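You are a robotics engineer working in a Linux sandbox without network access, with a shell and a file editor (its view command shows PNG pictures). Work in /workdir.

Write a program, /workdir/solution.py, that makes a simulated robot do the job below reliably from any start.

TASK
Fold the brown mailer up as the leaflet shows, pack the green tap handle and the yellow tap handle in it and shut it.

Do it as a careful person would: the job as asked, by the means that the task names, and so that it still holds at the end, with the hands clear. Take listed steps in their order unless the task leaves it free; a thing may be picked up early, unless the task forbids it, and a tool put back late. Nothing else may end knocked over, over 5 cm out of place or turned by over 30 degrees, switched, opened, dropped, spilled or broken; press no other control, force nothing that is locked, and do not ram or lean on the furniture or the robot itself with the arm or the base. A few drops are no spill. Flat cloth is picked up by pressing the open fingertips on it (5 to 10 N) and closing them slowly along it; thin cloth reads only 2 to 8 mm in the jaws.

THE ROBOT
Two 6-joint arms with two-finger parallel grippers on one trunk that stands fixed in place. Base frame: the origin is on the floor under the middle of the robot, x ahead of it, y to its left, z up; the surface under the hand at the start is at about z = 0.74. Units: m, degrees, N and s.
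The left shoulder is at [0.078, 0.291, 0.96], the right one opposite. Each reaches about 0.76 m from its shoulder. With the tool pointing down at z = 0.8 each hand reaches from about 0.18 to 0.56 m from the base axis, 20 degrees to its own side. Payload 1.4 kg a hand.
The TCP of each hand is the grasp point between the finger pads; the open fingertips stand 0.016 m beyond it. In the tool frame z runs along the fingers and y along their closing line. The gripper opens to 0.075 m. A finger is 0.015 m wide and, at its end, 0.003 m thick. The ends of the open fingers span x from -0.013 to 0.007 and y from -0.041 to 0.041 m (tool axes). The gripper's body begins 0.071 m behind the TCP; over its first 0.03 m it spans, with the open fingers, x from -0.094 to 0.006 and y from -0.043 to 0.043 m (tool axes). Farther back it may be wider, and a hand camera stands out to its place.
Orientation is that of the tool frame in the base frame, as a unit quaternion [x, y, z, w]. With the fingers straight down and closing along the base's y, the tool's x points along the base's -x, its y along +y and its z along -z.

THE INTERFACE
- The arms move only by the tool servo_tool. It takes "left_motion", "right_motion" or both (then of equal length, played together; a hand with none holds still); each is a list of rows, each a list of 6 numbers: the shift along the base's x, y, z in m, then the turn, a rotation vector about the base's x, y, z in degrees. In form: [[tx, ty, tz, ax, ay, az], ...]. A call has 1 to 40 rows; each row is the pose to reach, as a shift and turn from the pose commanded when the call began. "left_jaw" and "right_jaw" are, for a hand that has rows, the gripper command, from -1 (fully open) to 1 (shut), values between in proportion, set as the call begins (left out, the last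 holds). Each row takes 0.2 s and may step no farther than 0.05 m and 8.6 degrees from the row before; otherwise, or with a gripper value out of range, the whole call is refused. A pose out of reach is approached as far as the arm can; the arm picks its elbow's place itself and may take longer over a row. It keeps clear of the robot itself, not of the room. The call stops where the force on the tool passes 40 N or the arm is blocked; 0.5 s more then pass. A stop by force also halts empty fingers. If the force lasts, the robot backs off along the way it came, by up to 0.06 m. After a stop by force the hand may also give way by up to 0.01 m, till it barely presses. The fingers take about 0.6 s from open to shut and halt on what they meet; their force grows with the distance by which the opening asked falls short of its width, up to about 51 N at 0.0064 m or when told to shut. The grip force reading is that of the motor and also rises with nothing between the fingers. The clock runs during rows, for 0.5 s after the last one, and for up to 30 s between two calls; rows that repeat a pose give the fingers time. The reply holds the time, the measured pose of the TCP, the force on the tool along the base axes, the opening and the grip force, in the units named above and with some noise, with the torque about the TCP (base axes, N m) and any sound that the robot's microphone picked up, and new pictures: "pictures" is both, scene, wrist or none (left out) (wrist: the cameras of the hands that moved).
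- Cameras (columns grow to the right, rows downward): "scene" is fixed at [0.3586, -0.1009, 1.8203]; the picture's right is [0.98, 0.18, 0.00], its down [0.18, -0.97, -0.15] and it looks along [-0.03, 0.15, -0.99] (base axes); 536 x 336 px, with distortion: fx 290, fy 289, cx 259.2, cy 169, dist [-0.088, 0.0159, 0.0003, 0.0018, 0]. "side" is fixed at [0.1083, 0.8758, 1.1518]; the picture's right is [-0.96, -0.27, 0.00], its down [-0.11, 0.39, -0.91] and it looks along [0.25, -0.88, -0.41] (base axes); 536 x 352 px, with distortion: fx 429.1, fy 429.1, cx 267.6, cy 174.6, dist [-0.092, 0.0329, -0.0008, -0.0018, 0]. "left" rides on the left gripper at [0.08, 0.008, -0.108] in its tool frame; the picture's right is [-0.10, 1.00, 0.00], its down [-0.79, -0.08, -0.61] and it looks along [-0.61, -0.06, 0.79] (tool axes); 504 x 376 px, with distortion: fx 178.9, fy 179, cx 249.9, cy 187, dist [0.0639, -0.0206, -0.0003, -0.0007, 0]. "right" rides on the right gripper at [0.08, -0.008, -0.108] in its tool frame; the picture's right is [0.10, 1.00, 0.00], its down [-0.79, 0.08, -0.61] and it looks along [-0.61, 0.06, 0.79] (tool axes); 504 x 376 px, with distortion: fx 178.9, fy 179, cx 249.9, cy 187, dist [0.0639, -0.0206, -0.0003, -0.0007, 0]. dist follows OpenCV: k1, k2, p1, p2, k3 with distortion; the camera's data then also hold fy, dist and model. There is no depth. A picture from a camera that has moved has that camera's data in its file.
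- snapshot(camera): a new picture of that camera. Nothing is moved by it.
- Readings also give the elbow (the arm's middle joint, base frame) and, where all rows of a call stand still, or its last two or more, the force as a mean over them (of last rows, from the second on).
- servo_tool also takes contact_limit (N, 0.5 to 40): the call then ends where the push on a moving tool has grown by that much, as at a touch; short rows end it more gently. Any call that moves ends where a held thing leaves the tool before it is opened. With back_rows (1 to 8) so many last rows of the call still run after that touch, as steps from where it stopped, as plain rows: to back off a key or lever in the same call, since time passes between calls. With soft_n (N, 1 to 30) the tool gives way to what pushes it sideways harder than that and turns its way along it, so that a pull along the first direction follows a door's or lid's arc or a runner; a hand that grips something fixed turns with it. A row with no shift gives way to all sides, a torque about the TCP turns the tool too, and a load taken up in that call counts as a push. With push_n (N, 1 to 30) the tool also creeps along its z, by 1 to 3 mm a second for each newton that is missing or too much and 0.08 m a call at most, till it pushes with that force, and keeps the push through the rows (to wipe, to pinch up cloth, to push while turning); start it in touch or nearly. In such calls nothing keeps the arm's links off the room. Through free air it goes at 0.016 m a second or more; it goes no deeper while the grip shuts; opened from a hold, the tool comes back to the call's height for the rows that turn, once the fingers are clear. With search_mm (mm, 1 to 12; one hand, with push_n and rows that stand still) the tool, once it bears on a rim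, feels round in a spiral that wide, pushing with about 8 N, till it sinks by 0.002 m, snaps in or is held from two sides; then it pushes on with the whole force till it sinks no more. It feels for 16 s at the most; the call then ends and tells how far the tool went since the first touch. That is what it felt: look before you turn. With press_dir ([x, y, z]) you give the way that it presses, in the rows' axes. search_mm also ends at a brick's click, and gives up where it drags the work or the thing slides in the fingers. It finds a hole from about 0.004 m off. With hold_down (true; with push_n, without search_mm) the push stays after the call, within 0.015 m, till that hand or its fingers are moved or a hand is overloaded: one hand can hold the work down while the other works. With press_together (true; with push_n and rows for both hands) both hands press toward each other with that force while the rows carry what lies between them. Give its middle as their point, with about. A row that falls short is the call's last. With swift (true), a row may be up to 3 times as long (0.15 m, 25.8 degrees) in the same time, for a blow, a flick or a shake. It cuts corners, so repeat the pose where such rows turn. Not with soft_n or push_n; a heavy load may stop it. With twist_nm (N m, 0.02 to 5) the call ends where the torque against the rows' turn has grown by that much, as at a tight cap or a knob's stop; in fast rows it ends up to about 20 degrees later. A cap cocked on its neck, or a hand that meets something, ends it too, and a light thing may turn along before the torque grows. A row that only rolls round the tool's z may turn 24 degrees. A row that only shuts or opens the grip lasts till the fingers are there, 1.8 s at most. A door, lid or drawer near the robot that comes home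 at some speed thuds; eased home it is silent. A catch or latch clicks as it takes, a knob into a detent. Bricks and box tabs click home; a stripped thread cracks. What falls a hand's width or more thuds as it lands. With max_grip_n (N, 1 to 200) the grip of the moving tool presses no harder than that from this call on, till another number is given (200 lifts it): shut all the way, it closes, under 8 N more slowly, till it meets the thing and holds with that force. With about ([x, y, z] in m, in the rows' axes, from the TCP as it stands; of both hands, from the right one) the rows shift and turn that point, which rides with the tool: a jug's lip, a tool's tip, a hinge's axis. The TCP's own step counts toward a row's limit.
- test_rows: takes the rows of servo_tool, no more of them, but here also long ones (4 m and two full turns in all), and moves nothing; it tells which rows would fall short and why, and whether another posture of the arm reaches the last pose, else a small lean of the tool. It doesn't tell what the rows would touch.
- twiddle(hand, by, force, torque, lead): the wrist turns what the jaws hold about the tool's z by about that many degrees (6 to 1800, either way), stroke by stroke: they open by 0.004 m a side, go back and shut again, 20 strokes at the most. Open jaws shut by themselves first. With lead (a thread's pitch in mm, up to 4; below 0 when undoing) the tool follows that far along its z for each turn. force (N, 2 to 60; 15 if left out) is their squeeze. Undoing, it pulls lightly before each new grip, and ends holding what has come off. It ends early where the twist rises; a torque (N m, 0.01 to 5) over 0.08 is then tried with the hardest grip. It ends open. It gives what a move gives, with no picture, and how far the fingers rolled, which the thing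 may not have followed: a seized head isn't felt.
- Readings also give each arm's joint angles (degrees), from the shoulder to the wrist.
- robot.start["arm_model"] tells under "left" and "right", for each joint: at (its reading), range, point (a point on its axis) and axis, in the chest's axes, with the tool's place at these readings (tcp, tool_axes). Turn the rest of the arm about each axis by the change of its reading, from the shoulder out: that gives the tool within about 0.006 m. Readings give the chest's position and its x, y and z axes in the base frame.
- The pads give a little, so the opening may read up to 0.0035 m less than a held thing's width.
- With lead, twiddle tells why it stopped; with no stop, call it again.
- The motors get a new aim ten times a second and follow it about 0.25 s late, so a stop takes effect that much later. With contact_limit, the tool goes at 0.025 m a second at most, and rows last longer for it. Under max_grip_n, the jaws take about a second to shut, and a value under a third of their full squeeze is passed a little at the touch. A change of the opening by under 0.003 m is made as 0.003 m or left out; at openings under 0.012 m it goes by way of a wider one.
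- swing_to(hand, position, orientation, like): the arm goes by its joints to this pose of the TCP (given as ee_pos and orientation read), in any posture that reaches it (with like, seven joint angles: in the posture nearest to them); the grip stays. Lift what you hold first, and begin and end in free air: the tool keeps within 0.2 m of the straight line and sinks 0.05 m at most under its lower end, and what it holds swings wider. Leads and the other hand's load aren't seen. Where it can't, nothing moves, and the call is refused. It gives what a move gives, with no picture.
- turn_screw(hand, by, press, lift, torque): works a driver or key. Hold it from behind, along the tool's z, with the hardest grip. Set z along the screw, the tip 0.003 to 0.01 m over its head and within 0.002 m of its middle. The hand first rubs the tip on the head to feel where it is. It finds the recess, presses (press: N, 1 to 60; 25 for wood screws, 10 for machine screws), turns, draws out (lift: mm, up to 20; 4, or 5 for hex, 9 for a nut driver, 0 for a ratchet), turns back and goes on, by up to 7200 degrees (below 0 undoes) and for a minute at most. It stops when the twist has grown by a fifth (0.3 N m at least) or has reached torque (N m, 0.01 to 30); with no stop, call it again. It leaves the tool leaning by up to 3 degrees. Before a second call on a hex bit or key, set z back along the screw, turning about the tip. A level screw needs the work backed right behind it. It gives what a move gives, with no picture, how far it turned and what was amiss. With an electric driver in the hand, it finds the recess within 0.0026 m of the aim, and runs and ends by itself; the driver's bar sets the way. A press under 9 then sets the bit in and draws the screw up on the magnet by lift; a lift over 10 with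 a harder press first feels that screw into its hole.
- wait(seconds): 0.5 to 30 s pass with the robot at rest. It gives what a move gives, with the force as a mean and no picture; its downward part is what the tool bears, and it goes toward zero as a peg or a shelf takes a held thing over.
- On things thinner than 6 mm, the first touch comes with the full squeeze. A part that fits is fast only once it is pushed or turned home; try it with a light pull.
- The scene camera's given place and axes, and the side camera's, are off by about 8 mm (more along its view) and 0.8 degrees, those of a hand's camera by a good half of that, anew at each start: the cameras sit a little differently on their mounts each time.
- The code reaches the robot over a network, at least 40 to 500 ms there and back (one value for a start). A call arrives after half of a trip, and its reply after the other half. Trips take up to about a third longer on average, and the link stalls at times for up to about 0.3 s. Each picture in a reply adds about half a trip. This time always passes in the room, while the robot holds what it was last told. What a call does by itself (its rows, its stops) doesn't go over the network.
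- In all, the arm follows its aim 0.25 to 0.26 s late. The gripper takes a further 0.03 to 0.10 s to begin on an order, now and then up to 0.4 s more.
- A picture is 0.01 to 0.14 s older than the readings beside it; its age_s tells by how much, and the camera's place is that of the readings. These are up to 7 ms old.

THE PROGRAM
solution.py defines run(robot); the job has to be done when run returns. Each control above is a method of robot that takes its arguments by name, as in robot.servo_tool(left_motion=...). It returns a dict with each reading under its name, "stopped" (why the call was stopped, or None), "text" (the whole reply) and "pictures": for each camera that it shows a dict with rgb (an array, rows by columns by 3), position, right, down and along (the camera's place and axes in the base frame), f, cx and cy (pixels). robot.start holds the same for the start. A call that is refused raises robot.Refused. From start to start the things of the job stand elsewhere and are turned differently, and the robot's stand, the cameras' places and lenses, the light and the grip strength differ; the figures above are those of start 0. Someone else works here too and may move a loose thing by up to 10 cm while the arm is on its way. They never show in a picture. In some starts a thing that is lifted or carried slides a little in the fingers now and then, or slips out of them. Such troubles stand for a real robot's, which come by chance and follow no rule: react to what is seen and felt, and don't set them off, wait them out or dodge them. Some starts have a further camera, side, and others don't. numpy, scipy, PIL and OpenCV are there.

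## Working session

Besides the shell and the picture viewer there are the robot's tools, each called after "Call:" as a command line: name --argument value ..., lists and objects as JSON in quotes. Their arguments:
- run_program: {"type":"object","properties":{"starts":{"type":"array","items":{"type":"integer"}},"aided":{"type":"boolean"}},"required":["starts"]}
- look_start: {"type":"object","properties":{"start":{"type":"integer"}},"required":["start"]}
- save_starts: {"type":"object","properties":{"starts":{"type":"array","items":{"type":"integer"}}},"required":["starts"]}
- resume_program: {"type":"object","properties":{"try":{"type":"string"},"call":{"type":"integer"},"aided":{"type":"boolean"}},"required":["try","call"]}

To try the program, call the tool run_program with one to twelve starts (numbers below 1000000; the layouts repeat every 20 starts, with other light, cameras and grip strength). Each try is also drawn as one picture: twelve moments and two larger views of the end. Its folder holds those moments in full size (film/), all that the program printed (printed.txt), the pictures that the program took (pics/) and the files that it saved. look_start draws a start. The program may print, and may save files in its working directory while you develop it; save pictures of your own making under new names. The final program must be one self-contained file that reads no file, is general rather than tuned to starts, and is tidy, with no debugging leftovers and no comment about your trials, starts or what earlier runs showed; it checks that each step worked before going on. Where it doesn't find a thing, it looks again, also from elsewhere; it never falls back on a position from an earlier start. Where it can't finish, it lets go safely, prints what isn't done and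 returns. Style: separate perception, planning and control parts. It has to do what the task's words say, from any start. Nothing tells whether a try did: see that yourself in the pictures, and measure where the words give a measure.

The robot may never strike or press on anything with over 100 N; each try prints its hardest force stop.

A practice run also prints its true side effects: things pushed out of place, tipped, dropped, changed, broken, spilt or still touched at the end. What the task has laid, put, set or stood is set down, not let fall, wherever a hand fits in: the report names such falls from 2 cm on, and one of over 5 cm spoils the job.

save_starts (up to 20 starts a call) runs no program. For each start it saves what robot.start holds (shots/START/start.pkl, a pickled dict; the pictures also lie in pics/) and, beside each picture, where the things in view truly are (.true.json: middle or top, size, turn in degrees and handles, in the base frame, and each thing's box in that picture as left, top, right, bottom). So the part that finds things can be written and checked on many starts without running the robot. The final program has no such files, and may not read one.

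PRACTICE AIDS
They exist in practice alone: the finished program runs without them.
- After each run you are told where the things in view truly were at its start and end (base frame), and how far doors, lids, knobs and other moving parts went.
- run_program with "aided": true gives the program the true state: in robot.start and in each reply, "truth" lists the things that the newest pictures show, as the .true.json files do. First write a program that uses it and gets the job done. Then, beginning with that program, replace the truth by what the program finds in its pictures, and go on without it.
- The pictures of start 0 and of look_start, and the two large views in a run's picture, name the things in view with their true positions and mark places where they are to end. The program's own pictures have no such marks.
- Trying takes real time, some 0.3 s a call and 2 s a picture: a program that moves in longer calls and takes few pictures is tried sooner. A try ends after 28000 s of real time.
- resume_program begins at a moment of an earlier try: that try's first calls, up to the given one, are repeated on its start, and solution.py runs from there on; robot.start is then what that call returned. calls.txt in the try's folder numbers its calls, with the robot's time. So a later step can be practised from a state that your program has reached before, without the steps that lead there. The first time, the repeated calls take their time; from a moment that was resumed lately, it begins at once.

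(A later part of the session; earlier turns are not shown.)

```bash
cd /workdir; for s in 117 115 116; do echo "#### $s"; awk '/^== 8/,/^== 9/' runs/082_start$s/log.txt | grep -v "^  at" | cut -c1-140 | head -44; done; cat dev/x3.py
```

```text
#### 117
== 8 roll the left wall in call 543 t 999
35 raise_side c557 [428.1, -13.7, 5.1] d[0, 0, 0] e[-1.4, -0.5, -0.7] fit212  | Rfe~91/87 Rw~19/23
Try 1 to roll the left wall in: the crease of the left top stands at 2 degrees.
  state B=73 F=66 lid=-34 Lbe=88 Lfe=92 Rbe=88 Rfe=87 Rw=23
37 take_stock c568 [430.3, -14.1, 5.5] d[2, 0, 0] e[-0.3, -1.0, -0.3] fit352  | Li~-4/-0
38 raise_side c587 [428.3, -13.4, 5.4] d[-2, 1, 0] e[-1.3, -0.3, -0.4] fit214  | 
Try 2 to roll the left wall in: the crease of the left top stands at -3 degrees.
  state B=73 F=66 lid=-34 Lbe=88 Lfe=92 Rbe=88 Rfe=87 Rw=22
40 take_stock c601 [430.3, -14.2, 5.7] d[2, -1, 0] e[-0.3, -1.0, -0.1] fit352  | 
41 raise_side c621 [428.2, -13.8, 5.5] d[-2, 0, 0] e[-1.4, -0.6, -0.3] fit213  | 
Try 3 to roll the left wall in: the crease of the left top stands at -3 degrees.
  state B=73 F=66 lid=-34 Lbe=88 Lfe=92 Rbe=88 Rfe=86 Rw=22
43 take_stock c632 [430.5, -14.0, 5.8] d[2, 0, 0] e[-0.1, -0.8, 0.0] fit355  | 
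44 raise_side c652 [428.3, -13.6, 5.6] d[-2, 0, 0] e[-2.3, -0.4, -0.2] fit212  | 
Try 4 to roll the left wall in: the crease of the left top stands at -3 degrees.
  state B=73 F=66 lid=-34 Lbe=88 Lfe=92 Rbe=88 Rfe=86 Rw=22
TROUBLE 8 roll the left wall in
#### 115
== 8 roll the left wall in call 706 t 1610
44 raise_side c720 [423.2, 0.5, 3.8] d[0, 0, 0] e[-1.7, 0.4, -0.1] fit200  | Rfe~93/87 Ri~-5/0
  pinch a side wall 2.4
45 raise_side c738 [422.4, 1.7, 4.4] d[-1, 1, 1] e[-1.5, 0.5, 0.5] fit201 Lt=22 Li=5 | Lt~26/22 Li~-2/5 Rfe~92/87 Ri~-5/0
46 roll_first_side c743 [425.0, 1.7, 5.2] d[3, 0, 1] e[0.1, 0.5, 0.3] fit359 Lo=31 | Lt~26/22 Li~-3/5 Rfe~90/87 Ri~-4/0
  c750 r -3,78,58 m5,1,5 p0,0,-10 o65 box0,-1,0 Rbe=95
  c752 r -4,77,56 m7,0,6 p0,0,-15 o55 box0,-1,0 B=78 F=73
  c754 r -3,76,54 m7,-1,5 p0,0,-15 o44 box0,-1,0 F=79 Rbe=98 Rfe=91
  c756 r -3,76,52 m7,-2,4 p0,0,-15 o33 box0,-1,0 B=82 F=85
  c758 r -3,75,49 m7,-2,3 p0,0,-15 o23 box-1,0,0 B=84 F=90
47 press_ears c761 [424.8, 1.3, 5.1] d[0, 0, 0] e[0.9, 0.1, 0.2] fit267  | Lt~26/22 Li~-2/5 Rbe~94/99 Ri~-4/0
  c763 r -3,75,47 m7,-2,4 p0,0,-15 o18 box-1,0,0 B=86 F=92
48 press_ears c766 [424.8, 1.5, 5.1] d[0, 0, 0] e[0.9, 0.3, 0.2] fit257  | Lt~26/22 Li~-2/5 Rbe~94/99 Ri~-4/0
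Try 1 to roll the left wall in: the tab of the left wall does not click home.
  state B=88 F=92 Lbe=90 Lfe=90 Lo=88 Lt=43 Li=93 Rbe=108 Rfe=111 Rw=22
50 take_stock c825 [428.6, -6.7, 5.8] d[4, -8, 1] e[0.7, 0.1, -0.1] fit358 Lfe=90 Lo=52 Lt=40 Li=75 Rbe=94 Rfe=95 | Lbe~20/90 Lfe~99/90 Lt~5
51 roll_first_side c828 [428.6, -6.8, 5.8] d[0, 0, 0] e[0.7, 0.0, -0.1] fit360  | Lbe~22/90 Lfe~99/90 Lt~56/40 Li~57/75
  c835 r -2,79,55 m3,1,5 p0,0,-10 o47 box-1,0,0 B=84 F=78
  c837 r -3,78,53 m5,1,5 p0,0,-15 o42 box-1,0,0 Rbe=98 Rfe=98
  c839 r -3,76,52 m6,-1,5 p0,0,-15 o36 box-1,0,0 F=83 Rbe=102 Rfe=102
  c841 r -3,75,50 m7,-2,4 p0,0,-15 o29 box-1,-1,0 F=87
  c843 r -3,75,48 m7,-2,4 p0,0,-15 o23 box-1,-1,0 F=90
52 press_ears c846 [428.0, -6.5, 5.7] d[-1, 0, 0] e[0.1, 1.4, -0.2] fit256  | Lt~56/40 Li~58/74 Rbe~93/103 Rfe~93/103
Try 2 to roll the left wall in: the tab of the left wall does not click home.
  state B=91 F=91 Lbe=90 Lfe=90 Lo=90 Lt=56 Li=119 Rbe=117 Rfe=120 Rw=22
54 take_stock c905 [426.2, -14.8, 7.1] d[-2, -8, 1] e[0.3, 1.0, 0.2] fit369 Lt=30 Rbe=94 Rfe=94 | Lfe~96/89 Lt~20/30 Li~84/75
55 roll_first_side c908 [426.3, -14.8, 7.1] d[0, 0, 0] e[0.4, 1.1, 0.2] fit371  | Lfe~96/89 Lt~20/30 Li~85/75
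  c915 r -3,79,55 m3,1,4 p0,0,-10 o48 box-1,-1,0 B=84 F=80
  c917 r -3,79,53 m5,1,6 p0,0,-15 o42 box-1,-1,0 Rbe=97 Rfe=97
  c919 r -3,77,52 m6,0,5 p0,0,-15 o36 box-1,-1,0 F=85 Rbe=100 Rfe=101
  c921 r -3,76,50 m7,-1,5 p0,0,-15 o29 box-2,-1,0 F=89
  c923 r -3,76,48 m7,-1,4 p0,0,-15 o23 box-2,-1,0 F=91
56 press_ears c926 [425.7, -14.9, 7.0] d[-1, 0, 0] e[0.8, 0.9, 0.1] fit253  | Lt~18/30 Li~85/75 Rbe~93/102 Rfe~93/102
Try 3 to roll the left wall in: the tab of the left wall does not click home.
  state B=89 F=91 Lbe=90 Lfe=90 Lo=90 Lt=57 Li=119 Rbe=112 Rfe=117 Rw=22
58 take_stock c985 [424.3, -21.5, 8.8] d[-1, -7, 2] e[0.4, 0.4, -0.1] fit374 Rbe=94 Rfe=94 | Lfe~96/89 Lt~15/30 Li~90/75 Rfe~91/94
59 roll_first_side c988 [424.2, -21.5, 8.8] d[0, 0, 0] e[0.3, 0.4, -0.1] fit373  | Lfe~96/89 Lt~15/30 Li~90/75 Rfe~91/94
  c995 r -2,78,55 m3,1,5 p0,0,-10 o48  B=84 F=78
  c997 r -3,78,53 m6,1,5 p0,0,-15 o42 box-1,0,-1 
  c999 r -3,77,52 m6,0,5 p0,0,-15 o36 box-1,0,-1 F=83 Rbe=99 Rfe=99
  c1001 r -3,76,50 m7,0,5 p0,0,-15 o29 box-1,0,-1 F=86
  c1003 r -3,76,48 m7,-1,4 p0,0,-15 o23 box-1,0,-1 F=89 Rbe=102 Rfe=102
60 press_ears c1006 [423.8, -21.9, 8.6] d[0, 0, 0] e[1.0, -0.0, 0.7] fit264  | Lt~14/30 Li~90/75 Rbe~94/102 Rfe~92/102
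Try 4 to roll the left wall in: the tab of the left wall does not click home.
#### 116
== 8 roll the left wall in call 541 t 1062
32 raise_side c555 [433.9, -17.5, 3.4] d[0, 0, 0] e[-2.0, 0.1, -0.3] fit215  | 
Try 1 to roll the left wall in: the crease of the left top stands at 1 degrees.
  state B=72 F=70 lid=-36 Lbe=89 Lfe=93 Rbe=88 Rfe=86 Rw=25
34 take_stock c569 [435.6, -17.7, 3.8] d[2, 0, 0] e[-0.3, -0.1, 0.2] fit361  | Ri~-4/-0
35 raise_side c589 [433.7, -17.3, 3.8] d[-2, 0, 0] e[-2.2, 0.3, 0.1] fit208  | Ri~-4/-0
  pinch a side wall 2.3
36 raise_side c607 [432.0, -16.3, 4.8] d[-2, 1, 1] e[-1.9, 0.3, 0.2] fit217 Lt=26 Li=3 | Ri~-4/-0
37 roll_first_side c612 [433.2, -16.6, 5.2] d[1, 0, 0] e[-0.7, -1.0, 0.5] fit374 Lo=33 | 
  c619 r -3,78,60 m5,0,3 p0,0,-10 o66 box1,1,-1 
  c621 r -3,78,57 m7,1,4 p0,0,-15 o55 box1,1,-1 B=75 F=74
  c623 r -4,76,56 m8,-1,3 p0,0,-15 o44 box1,1,-1 F=79
  c625 r -4,76,54 m8,-1,2 p0,0,-15 o34 box1,1,-1 B=79 F=85
  c627 r -4,76,51 m8,-1,1 p0,0,-15 o23 box1,1,-1 B=82 F=90
38 press_ears c630 [432.4, -16.2, 5.1] d[-1, 0, 0] e[-1.5, -0.6, 0.4] fit265  | 
  c632 r -4,76,50 m7,-1,1 p0,0,-15 o18 box2,0,0 F=92
39 press_ears c635 [432.4, -15.9, 5.0] d[0, 0, 0] e[-1.5, -0.3, 0.3] fit299  | 
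Try 2 to roll the left wall in: the tab of the left wall does not click home.
  state B=84 F=91 Lbe=90 Lfe=90 Lo=90 Lt=68 Li=108 Rbe=94 Rfe=95 Ro=1 Rw=25
41 take_stock c694 [434.9, -19.0, 6.0] d[3, -3, 1] e[1.1, -0.4, 0.4] fit365 Lfe=89 Lo=52 Lt=44 Li=66 Rbe=91 Rfe=92 | Lbe~23/88 Lt~67/44 Li~4
42 roll_first_side c697 [435.0, -18.6, 5.8] d[0, 0, 0] e[1.1, -0.0, 0.1] fit368  | Lbe~26/88 Lt~65/44 Li~45/66
  c704 r -2,79,57 m2,1,3 p0,0,-10 o48 box-1,0,0 F=80
  c706 r -4,78,55 m5,1,3 p0,0,-15 o42 box-1,0,0 
  c708 r -4,76,54 m7,-1,3 p0,0,-15 o36 box-1,0,0 F=83 Rbe=96 Rfe=97
  c710 r -5,76,52 m8,-1,3 p0,0,-15 o29 box-1,0,0 F=87
  c712 r -4,76,51 m8,-2,2 p0,0,-15 o24 box-1,0,0 F=89
43 press_ears c715 [433.2, -18.6, 5.7] d[-2, 0, 0] e[-0.7, -0.0, -0.0] fit263  | Lt~63/44 Li~46/66 Rbe~91/98 Rfe~89/99
Try 3 to roll the left wall in: the tab of the left wall does not click home.
  state B=90 F=91 Lbe=90 Lfe=90 Lo=90 Lt=67 Li=108 Rbe=112 Rfe=116 Rw=25
45 take_stock c774 [432.1, -25.6, 7.8] d[-1, -7, 2] e[0.2, -0.0, 0.1] fit370 Rbe=91 Rfe=92 | Lfe~93/89
46 roll_first_side c777 [432.1, -25.7, 7.8] d[0, 0, 0] e[0.3, -0.2, 0.2] fit374  | Lfe~93/89
  c783 r -3,79,57 m3,2,3 p0,0,-10 o48  B=83 F=78
  c785 r -3,79,55 m5,1,3 p0,0,-15 o43  
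  c787 r -4,77,54 m7,0,3 p0,0,-15 o36  F=83 Rbe=95 Rfe=96
  c789 r -4,77,52 m7,0,3 p0,0,-15 o30 box-1,0,0 F=85
  c791 r -4,76,50 m8,-1,2 p0,0,-15 o24 box-1,0,0 F=88
47 press_ears c794 [430.4, -25.5, 7.7] d[-2, 0, 0] e[-0.4, 0.0, 0.0] fit268  | Rbe~92/97 Rfe~91/98
Try 4 to roll the left wall in: the tab of the left wall does not click home.
  state B=89 F=89 Lbe=90 Lfe=90 Lo=90 Lt=68 Li=108 Rbe=112 Rfe=114 Ro=1 Rw=24
TROUBLE 8 roll the left wall in

def exp(s):
    spy=s.rig.robot;flap=WING
    for worker in ("right","left"):
        holder=OTHER[worker];s.hold(holder,"lid");s.survey(worker);name=f"{worker} wing"
        def nail(): return carry(s.local(worker,True),(5,JAW_SPAN/2,TIP_Z))-[0,flap.edge,0]
        def ang():
            spy.T={};spy.snapshot(camera=worker);return true_folds(spy.T).get(name,np.nan)
        def st(a=True): n=nail();return f"[{n[1]:.1f} {n[2]:.1f}]"+(f"{ang():.1f}" if a else "")
        V=[((7,-18),12,3),((18,-18),7,2),((18,-18),7,5),((18,-18),12,5),((12,-10),8,4),((28,-18),10,5),((12,-18),16,6)]
        for k,(lean,F,D) in enumerate(V+[V[3 if worker=="right" else 0]]):
            flap.flick_lean=lean;last=k==len(V)
            if k==0: s.approach(worker,flap.nail(20,40),JAW_SPAN)
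            s.go(worker,[flap.nail(8,12)],free=True);s.rig.settle(worker)
            s.go(worker,[flap.nail(8,-2),flap.nail(8,-2,(0,0,-2))],speed=3);z=nail()[2];out=[st(False)]
            s.go(worker,[flap.nail(-4,z,(0,-2,-2)),flap.nail(-3,z,(0,-F,-D))],speed=3);out.append(st(False))
            arc=lambda A:[flap.nail(49*cos(a)-52,z+52*sin(a),(0,-F+0.01*F*a,0)) for a in A]
            for A in ((4,8),) if not last else ((4,8),(12,),(16,),(20,),(28,),(36,)):
                s.go(worker,arc(A),speed=3);out.append(st())
            _,b,zz=nail();s.go(worker,[flap.nail(b+3,zz+2),flap.nail(10,zz+8)],speed=8);r=ang()
            if not last:
                s.go(worker,[flap.nail(-14,16),flap.nail(-14,1,(0,0,-4)),flap.nail(-14,1),flap.nail(-14,12)],speed=6)
            print('X',worker[0],lean,F,D,*out,f'rest {r:.1f}',f'flat {ang():.1f}')
        s.look_out(worker)
Aided.exp=exp;Job.exp=exp;STEPS[3:]=[('exp',exp)];TRIES=2
```

```bash
cd /workdir; for s in 113 122; do echo "#### $s"; awk '/^== 13/,/^END/' runs/082_start$s/log.txt | grep -v "^  at" | cut -c1-130 | grep -v "^  c.* o[0-9]* box[-0-9,]* $" | sed -n '14,50p'; done;  echo; awk '/^== 13/,/^END/' runs/082_start124/log.txt | grep -v "^  at" | cut -c1-130 | grep -v "^  c.* o[0-9]* box[-0-9,]* $" | sed -n '14,50p'
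```

```text
#### 113
66 lead_tuck_in c1039 [361.9, -2.0, 0.3] d[-1, 0, 0] e[-1.7, -1.8, -1.0] fit101  | 
  c1041 r -29,-18,114 m-2,0,-1 p1,0,-1 o60 box2,2,1 lid=51
  c1047 r -28,-17,107 m4,0,2 p2,0,-2 o51 box2,1,1 tuck=80
  c1051 r -26,-17,107 m1,0,1 p3,0,-2 o51 box2,1,1 tuck=84
  c1053 r -23,-17,107 m3,1,0 p4,0,-2 o42 box2,1,1 tuck=94
  c1057 r -19,-17,107 m0,1,0 p5,0,-3 o45 box2,1,1 tuck=97
  STOP stopped in row 3 (right hand): the held thing left the tool; the commanded pose is now the measured 
  c1064 r -15,-17,105 m0,1,1 p5,0,-4 o41 box2,1,1 tuck=107
67 lead_tuck_in c1067 [362.4, -3.0, 0.1] d[1, -1, 0] e[-1.2, -1.8, -1.1] fit116  | 
  c1069 r -15,-18,103 m1,0,2 p4,0,-4 o35 box1,2,1 tuck=116
68 lead_tuck_in c1076 [362.5, -3.0, 0.2] d[0, 0, 0] e[-1.2, -1.9, -1.0] fit115  | tuck~103/116
  c1078 r -12,-18,102 m-1,0,3 p5,0,-4 o30 box1,2,1 tuck=127
  c1082 r -11,-18,105 m-2,0,0 p4,-1,-3 o30 box1,2,1 lid=50
69 lead_tuck_in c1085 [362.2, -3.2, 0.3] d[0, 0, 0] e[-1.4, -2.0, -1.0] fit112  | tuck~102/127
  c1087 r -6,-18,105 m-4,0,0 p4,0,-4 o27 box0,2,1 lid=48 tuck=137
70 lead_tuck_in c1094 [361.6, -3.0, 0.3] d[-1, 0, 0] e[-1.0, -1.7, -0.9] fit109  | tuck~102/137
Try 1 to shut the lid: the crease of the tuck stands at 102 degrees.
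  state B=91 F=90 lid=48 tuck=137 Lbe=90 Lfe=89 Lo=90 Lt=82 Li=97 Lw=96 Rt=82 Rw=96
72 take_stock c1108 [353.8, -4.9, 2.7] d[-8, -2, 2] e[-0.9, -0.4, -0.5] fit319 tuck=82 | Rw~92/96
73 back_box c1117 [353.1, -5.8, 3.0] d[-1, -1, 0] e[-0.7, -1.2, -0.2] fit190 lid=22 | Rw~92/96
  c1122 r -9,71,129 m-5,1,-1 p0,0,0 o0 box0,10,0 lid=20
  c1124 r 67,71,163 m1,1,5 p0,0,0 o0 box6,-3,27 lid=2 tuck=66
  c1126 r 20,74,148 m-5,4,1 p0,0,0 o0 box-8,8,23 lid=18 tuck=69
74 open_lid c1131 [341.7, 2.8, 25.2] d[-11, 9, 22] e[-1.8, -0.2, -1.0] fit212  | 
Try 2 to shut the lid: the crease of the lid stands at 18 degrees.
  state B=90 F=90 lid=18 Lbe=90 Lt=82 Li=97 Lw=96 Rbe=90 Ro=90 Rt=82 Ri=97 Rw=96
76 take_stock c1142 [342.8, 2.8, 25.3] d[1, 0, 0] e[-0.6, -0.3, -0.9] fit305  | 
77 back_box c1148 [342.5, 2.0, 25.4] d[0, -1, 0] e[0.1, -1.0, -0.8] fit190  | 
  c1154 r -13,72,141 m-2,2,1 p0,0,0 o0 box1,6,1 lid=15 tuck=71
  c1156 r 74,72,175 m-2,2,-1 p0,0,0 o0 box3,4,19 lid=12 tuck=66
  c1158 r 15,71,160 m-2,0,-3 p0,0,0 o0 box3,5,19 lid=20 tuck=76
78 open_lid c1163 [341.7, 7.0, 43.3] d[-1, 5, 18] e[-1.5, -1.0, -0.9] fit216 tuck=79 | 
Try 3 to shut the lid: the crease of the lid stands at 21 degrees.
  state B=90 F=90 lid=21 tuck=79 Lbe=89 Lo=90 Lt=82 Li=97 Lw=96 Rbe=89 Ri=97 Rw=96
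80 take_stock c1174 [342.8, 7.1, 43.3] d[1, 0, 0] e[-0.4, -1.0, -1.0] fit288  | 
81 back_box c1183 [342.3, 6.4, 43.6] d[-1, -1, 0] e[0.0, -0.6, -0.6] fit176  | 
  c1189 r -14,71,132 m-2,0,0 p0,0,0 o0 box1,10,0 lid=18
#### 122
69 lead_tuck_in c1075 [362.2, -1.1, -0.7] d[0, 0, 0] e[-1.7, -1.9, -1.0] fit103  | 
  c1077 r -29,-17,113 m-2,0,0 p1,0,-1 o60 box2,2,1 lid=50 tuck=68
  c1083 r -30,-18,105 m6,0,4 p2,0,-2 o51 box2,1,1 lid=53 tuck=80
  c1087 r -21,-17,109 m-3,0,-1 p3,0,-1 o51 box2,1,1 lid=48 tuck=92
  c1089 r -23,-17,107 m3,0,0 p4,0,-2 o44 box2,1,1 tuck=97
  c1093 r -17,-17,107 m-3,0,0 p4,0,-3 o44 box2,1,1 tuck=105
  STOP stopped in row 3 (right hand): the held thing left the tool; the commanded pose is now the measured 
  c1096 r -14,-17,108 m-1,0,-2 p4,0,-3 o38 box2,1,1 lid=46 tuck=112
70 lead_tuck_in c1103 [362.1, -1.1, -0.6] d[0, 0, 0] e[-1.9, -0.9, -1.0] fit108  | tuck~102/112
  STOP stopped in row 3 (right hand): the held thing left the tool; the commanded pose is now the measured 
  c1106 r -15,-17,105 m0,0,1 p4,0,-4 o35 box2,1,1 lid=49 tuck=118
71 lead_tuck_in c1113 [362.0, -1.4, -0.7] d[0, 0, 0] e[-1.9, -1.2, -1.0] fit103  | tuck~102/118
  c1115 r -14,-18,103 m1,0,2 p5,0,-4 o31 box2,1,1 tuck=125
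72 lead_tuck_in c1122 [361.6, -1.7, -0.6] d[0, 0, 0] e[-2.3, -1.5, -1.0] fit105  | tuck~102/125
  c1124 r -10,-18,104 m0,0,2 p4,0,-4 o28 box1,2,1 tuck=133
73 lead_tuck_in c1131 [361.3, -1.9, -0.6] d[0, 0, 0] e[-1.7, -1.7, -1.0] fit106  | tuck~102/133
Try 1 to shut the lid: the crease of the tuck stands at 102 degrees.
  state B=91 F=90 lid=49 tuck=133 Lbe=90 Lfe=89 Lo=90 Lt=84 Li=96 Lw=95 Rt=83 Rw=96
75 take_stock c1145 [352.4, -5.5, 1.2] d[-9, -4, 2] e[-1.7, -0.1, -0.2] fit309 tuck=79 | 
76 back_box c1154 [352.2, -6.7, 1.5] d[0, -1, 0] e[-0.8, -1.2, -0.9] fit179 lid=22 | 
  c1160 r -14,71,130 m-1,1,0 p0,0,0 o0 box1,10,0 lid=19
  c1162 r 67,69,168 m2,-1,1 p0,0,0 o0 box2,11,18 lid=13 tuck=64
  c1164 r 17,71,152 m-2,1,0 p0,0,0 o0 box-3,16,17 lid=18
77 open_lid c1169 [347.5, 9.0, 17.5] d[-5, 16, 16] e[-1.3, -0.4, -0.9] fit231  | 
Try 2 to shut the lid: the crease of the lid stands at 17 degrees.
  state B=90 F=90 lid=18 Lbe=89 Lt=84 Li=96 Lw=95 Rbe=90 Ro=90 Rt=83 Ri=97 Rw=96
79 take_stock c1180 [347.6, 9.2, 17.6] d[0, 0, 0] e[-1.1, -0.2, -0.8] fit328  | 
80 back_box c1189 [346.3, 8.1, 18.2] d[-1, -1, 1] e[-0.5, -1.3, -0.2] fit205  | 
  c1195 r -15,70,145 m1,1,-1 p0,0,0 o0 box1,7,0 lid=15 tuck=68
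  c1197 r 72,69,176 m2,0,0 p0,0,0 o0 box3,5,22 lid=12 tuck=63
  c1199 r 16,71,159 m-3,0,1 p0,0,0 o0 box-8,16,19 lid=19 tuck=65
81 open_lid c1204 [331.7, 20.6, 36.5] d[-15, 12, 18] e[-1.7, -0.5, -0.9] fit235  | 
Try 3 to shut the lid: the crease of the lid stands at 19 degrees.
  state B=90 F=90 lid=19 Lbe=89 Lt=84 Li=96 Lw=95 Rbe=89 Ro=90 Rt=83 Ri=97 Rw=96
83 take_stock c1215 [332.7, 20.4, 36.3] d[1, 0, 0] e[-0.7, -0.7, -1.0] fit323  | 
84 back_box c1224 [332.1, 20.0, 36.5] d[-1, 0, 0] e[-0.3, -1.1, -0.8] fit197  | 
  c1228 r -15,71,143 m-2,1,0 p0,0,0 o0 box1,4,0 lid=14 tuck=68

  c973 r -29,-18,116 m-2,0,-3 p1,0,-1 o60 box0,1,0 lid=50 tuck=65
  c979 r -31,-17,104 m6,0,4 p2,0,-2 o51 box0,1,0 lid=53 tuck=78
  c983 r -26,-17,108 m2,0,1 p3,0,-1 o51 box0,1,0 lid=50 tuck=84
  c985 r -24,-17,105 m5,1,1 p4,0,-2 o46 box-1,1,1 tuck=92
  c989 r -20,-17,108 m0,0,-1 p5,0,-3 o46 box0,1,1 lid=48 tuck=98
  c991 r -18,-17,108 m2,1,-2 p4,0,-3 o39 box-1,1,1 tuck=104
  c995 r -15,-17,106 m-1,0,0 p5,1,-4 o39 box-1,1,1 tuck=110
63 lead_tuck_in c998 [361.7, -1.4, 0.8] d[-1, 0, 0] e[-0.2, -0.6, -1.0] fit125  | Rw~94/98
  STOP stopped in row 3 (right hand): the held thing left the tool; the commanded pose is now the measured 
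  c1001 r -14,-17,103 m0,1,2 p4,0,-4 o35 box0,1,1 lid=50 tuck=116
64 lead_tuck_in c1008 [361.5, -1.8, 0.8] d[0, 0, 0] e[-0.4, -0.9, -1.0] fit113  | tuck~103/116 Rw~94/98
  c1010 r -15,-17,102 m3,0,3 p5,0,-4 o34 box0,1,1 lid=51
65 lead_tuck_in c1017 [361.5, -1.9, 1.0] d[0, 0, 0] e[-0.4, -1.1, -0.8] fit123  | Rw~94/98
  c1019 r -18,-17,98 m2,0,3 p5,0,-4 o34 box0,1,1 lid=55
  c1021 r -20,-17,94 m2,0,2 p5,0,-3 o34 box0,1,1 lid=58
  c1023 r -22,-17,90 m2,0,1 p6,0,-2 o34 box0,1,1 lid=61
  c1025 r -23,-17,86 m2,0,0 p6,0,-2 o33 box1,1,1 lid=64
66 lead_tuck_in c1030 [361.7, -1.7, 0.8] d[0, 0, 0] e[-1.3, -0.8, -1.0] fit162  | Rw~94/98
  c1032 l 65,22,46 m-10,-3,-2 p0,0,0 o0 box8,1,2 lid=62
  c1034 r -23,-17,87 m-8,0,-6 p0,0,-4 o44 box7,1,2 lid=60 tuck=106
  c1036 r -28,-16,85 m-8,1,-4 p0,0,-4 o49 box5,1,2 lid=63
  c1040 r -38,-18,71 m-8,0,0 p0,0,-5 o60 box3,1,3 lid=78 tuck=100
  c1042 r -42,-15,56 m-6,3,3 p0,0,-9 o60 box1,-1,3 lid=91 tuck=88
67 shut_lid c1049 [361.3, -3.0, 3.1] d[0, -1, 2] e[-1.6, -0.2, -0.7] fit293  | lid~87/91 Rw~94/98
END t 1802.4
```

```bash
cd /workdir; ls; wc -l src/*.py; cat mk.sh; ls dev | head -100
```

```text
dev
mk.sh
pics
runs
shots
solution.py
src
src_bak_0030
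start0
tab.py
v
   213 src/10_geometry.py
   162 src/20_kinematics.py
   223 src/30_perception.py
    88 src/32_finding.py
    62 src/35_calibration.py
   184 src/37_tracking.py
    63 src/40_planning.py
    91 src/45_routes.py
   372 src/47_moves.py
   227 src/50_control.py
   170 src/55_bench.py
   534 src/58_job.py
  2389 total
#!/bin/bash
# mk.sh "python settings" : the dev build
cd /workdir; cat src/[1-5]*.py dev/lib.py dev/aid.py > solution.py; echo "$1" >> solution.py; python3 -c "import ast;ast.parse(open('solution.py').read())"
R.pkl
a1.py
a2.py
a3.py
a4.py
a5.py
a6.py
a7.py
a8.py
a9.py
aid.py
all.py
base.py
cal4.pkl
cal_0.3145_0.1058_178.900.pkl
cal_0.3406_0.2032_178.900.pkl
d1.py
d10.py
d11.py
d2.py
d3.py
d4.py
d5.py
d6.py
d7.py
d8.py
d9.py
design.py
dry.py
e1.py
e10.py
e11.py
e12.py
e13.py
e14.py
e15.py
e16.py
e17.py
e18.py
e19.py
e2.py
e20.py
e21.py
e22.py
e23.py
e24.py
e25.py
e26.py
e27.py
e28.py
e29.py
e3.py
e30.py
e31.py
e32.py
e33.py
e4.py
e5.py
e6.py
e7.py
e8.py
e9.py
ed.py
fit0.py
grid.py
h1.py
h2.py
h3.py
h4.py
h5.py
h6.py
kin0.py
l.py
lab.py
lib.py
lib0.py
lid.py
p1.py
pr.sh
rect.py
scan.py
sheet.py
src_old
t1.py
t10.py
t11.py
t12.py
t2.py
t3.py
t4.py
t5.py
t6.py
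t7.py
t8.py
t9.py
top.py
top2.py
x1.py
x2.py
x3.py
```

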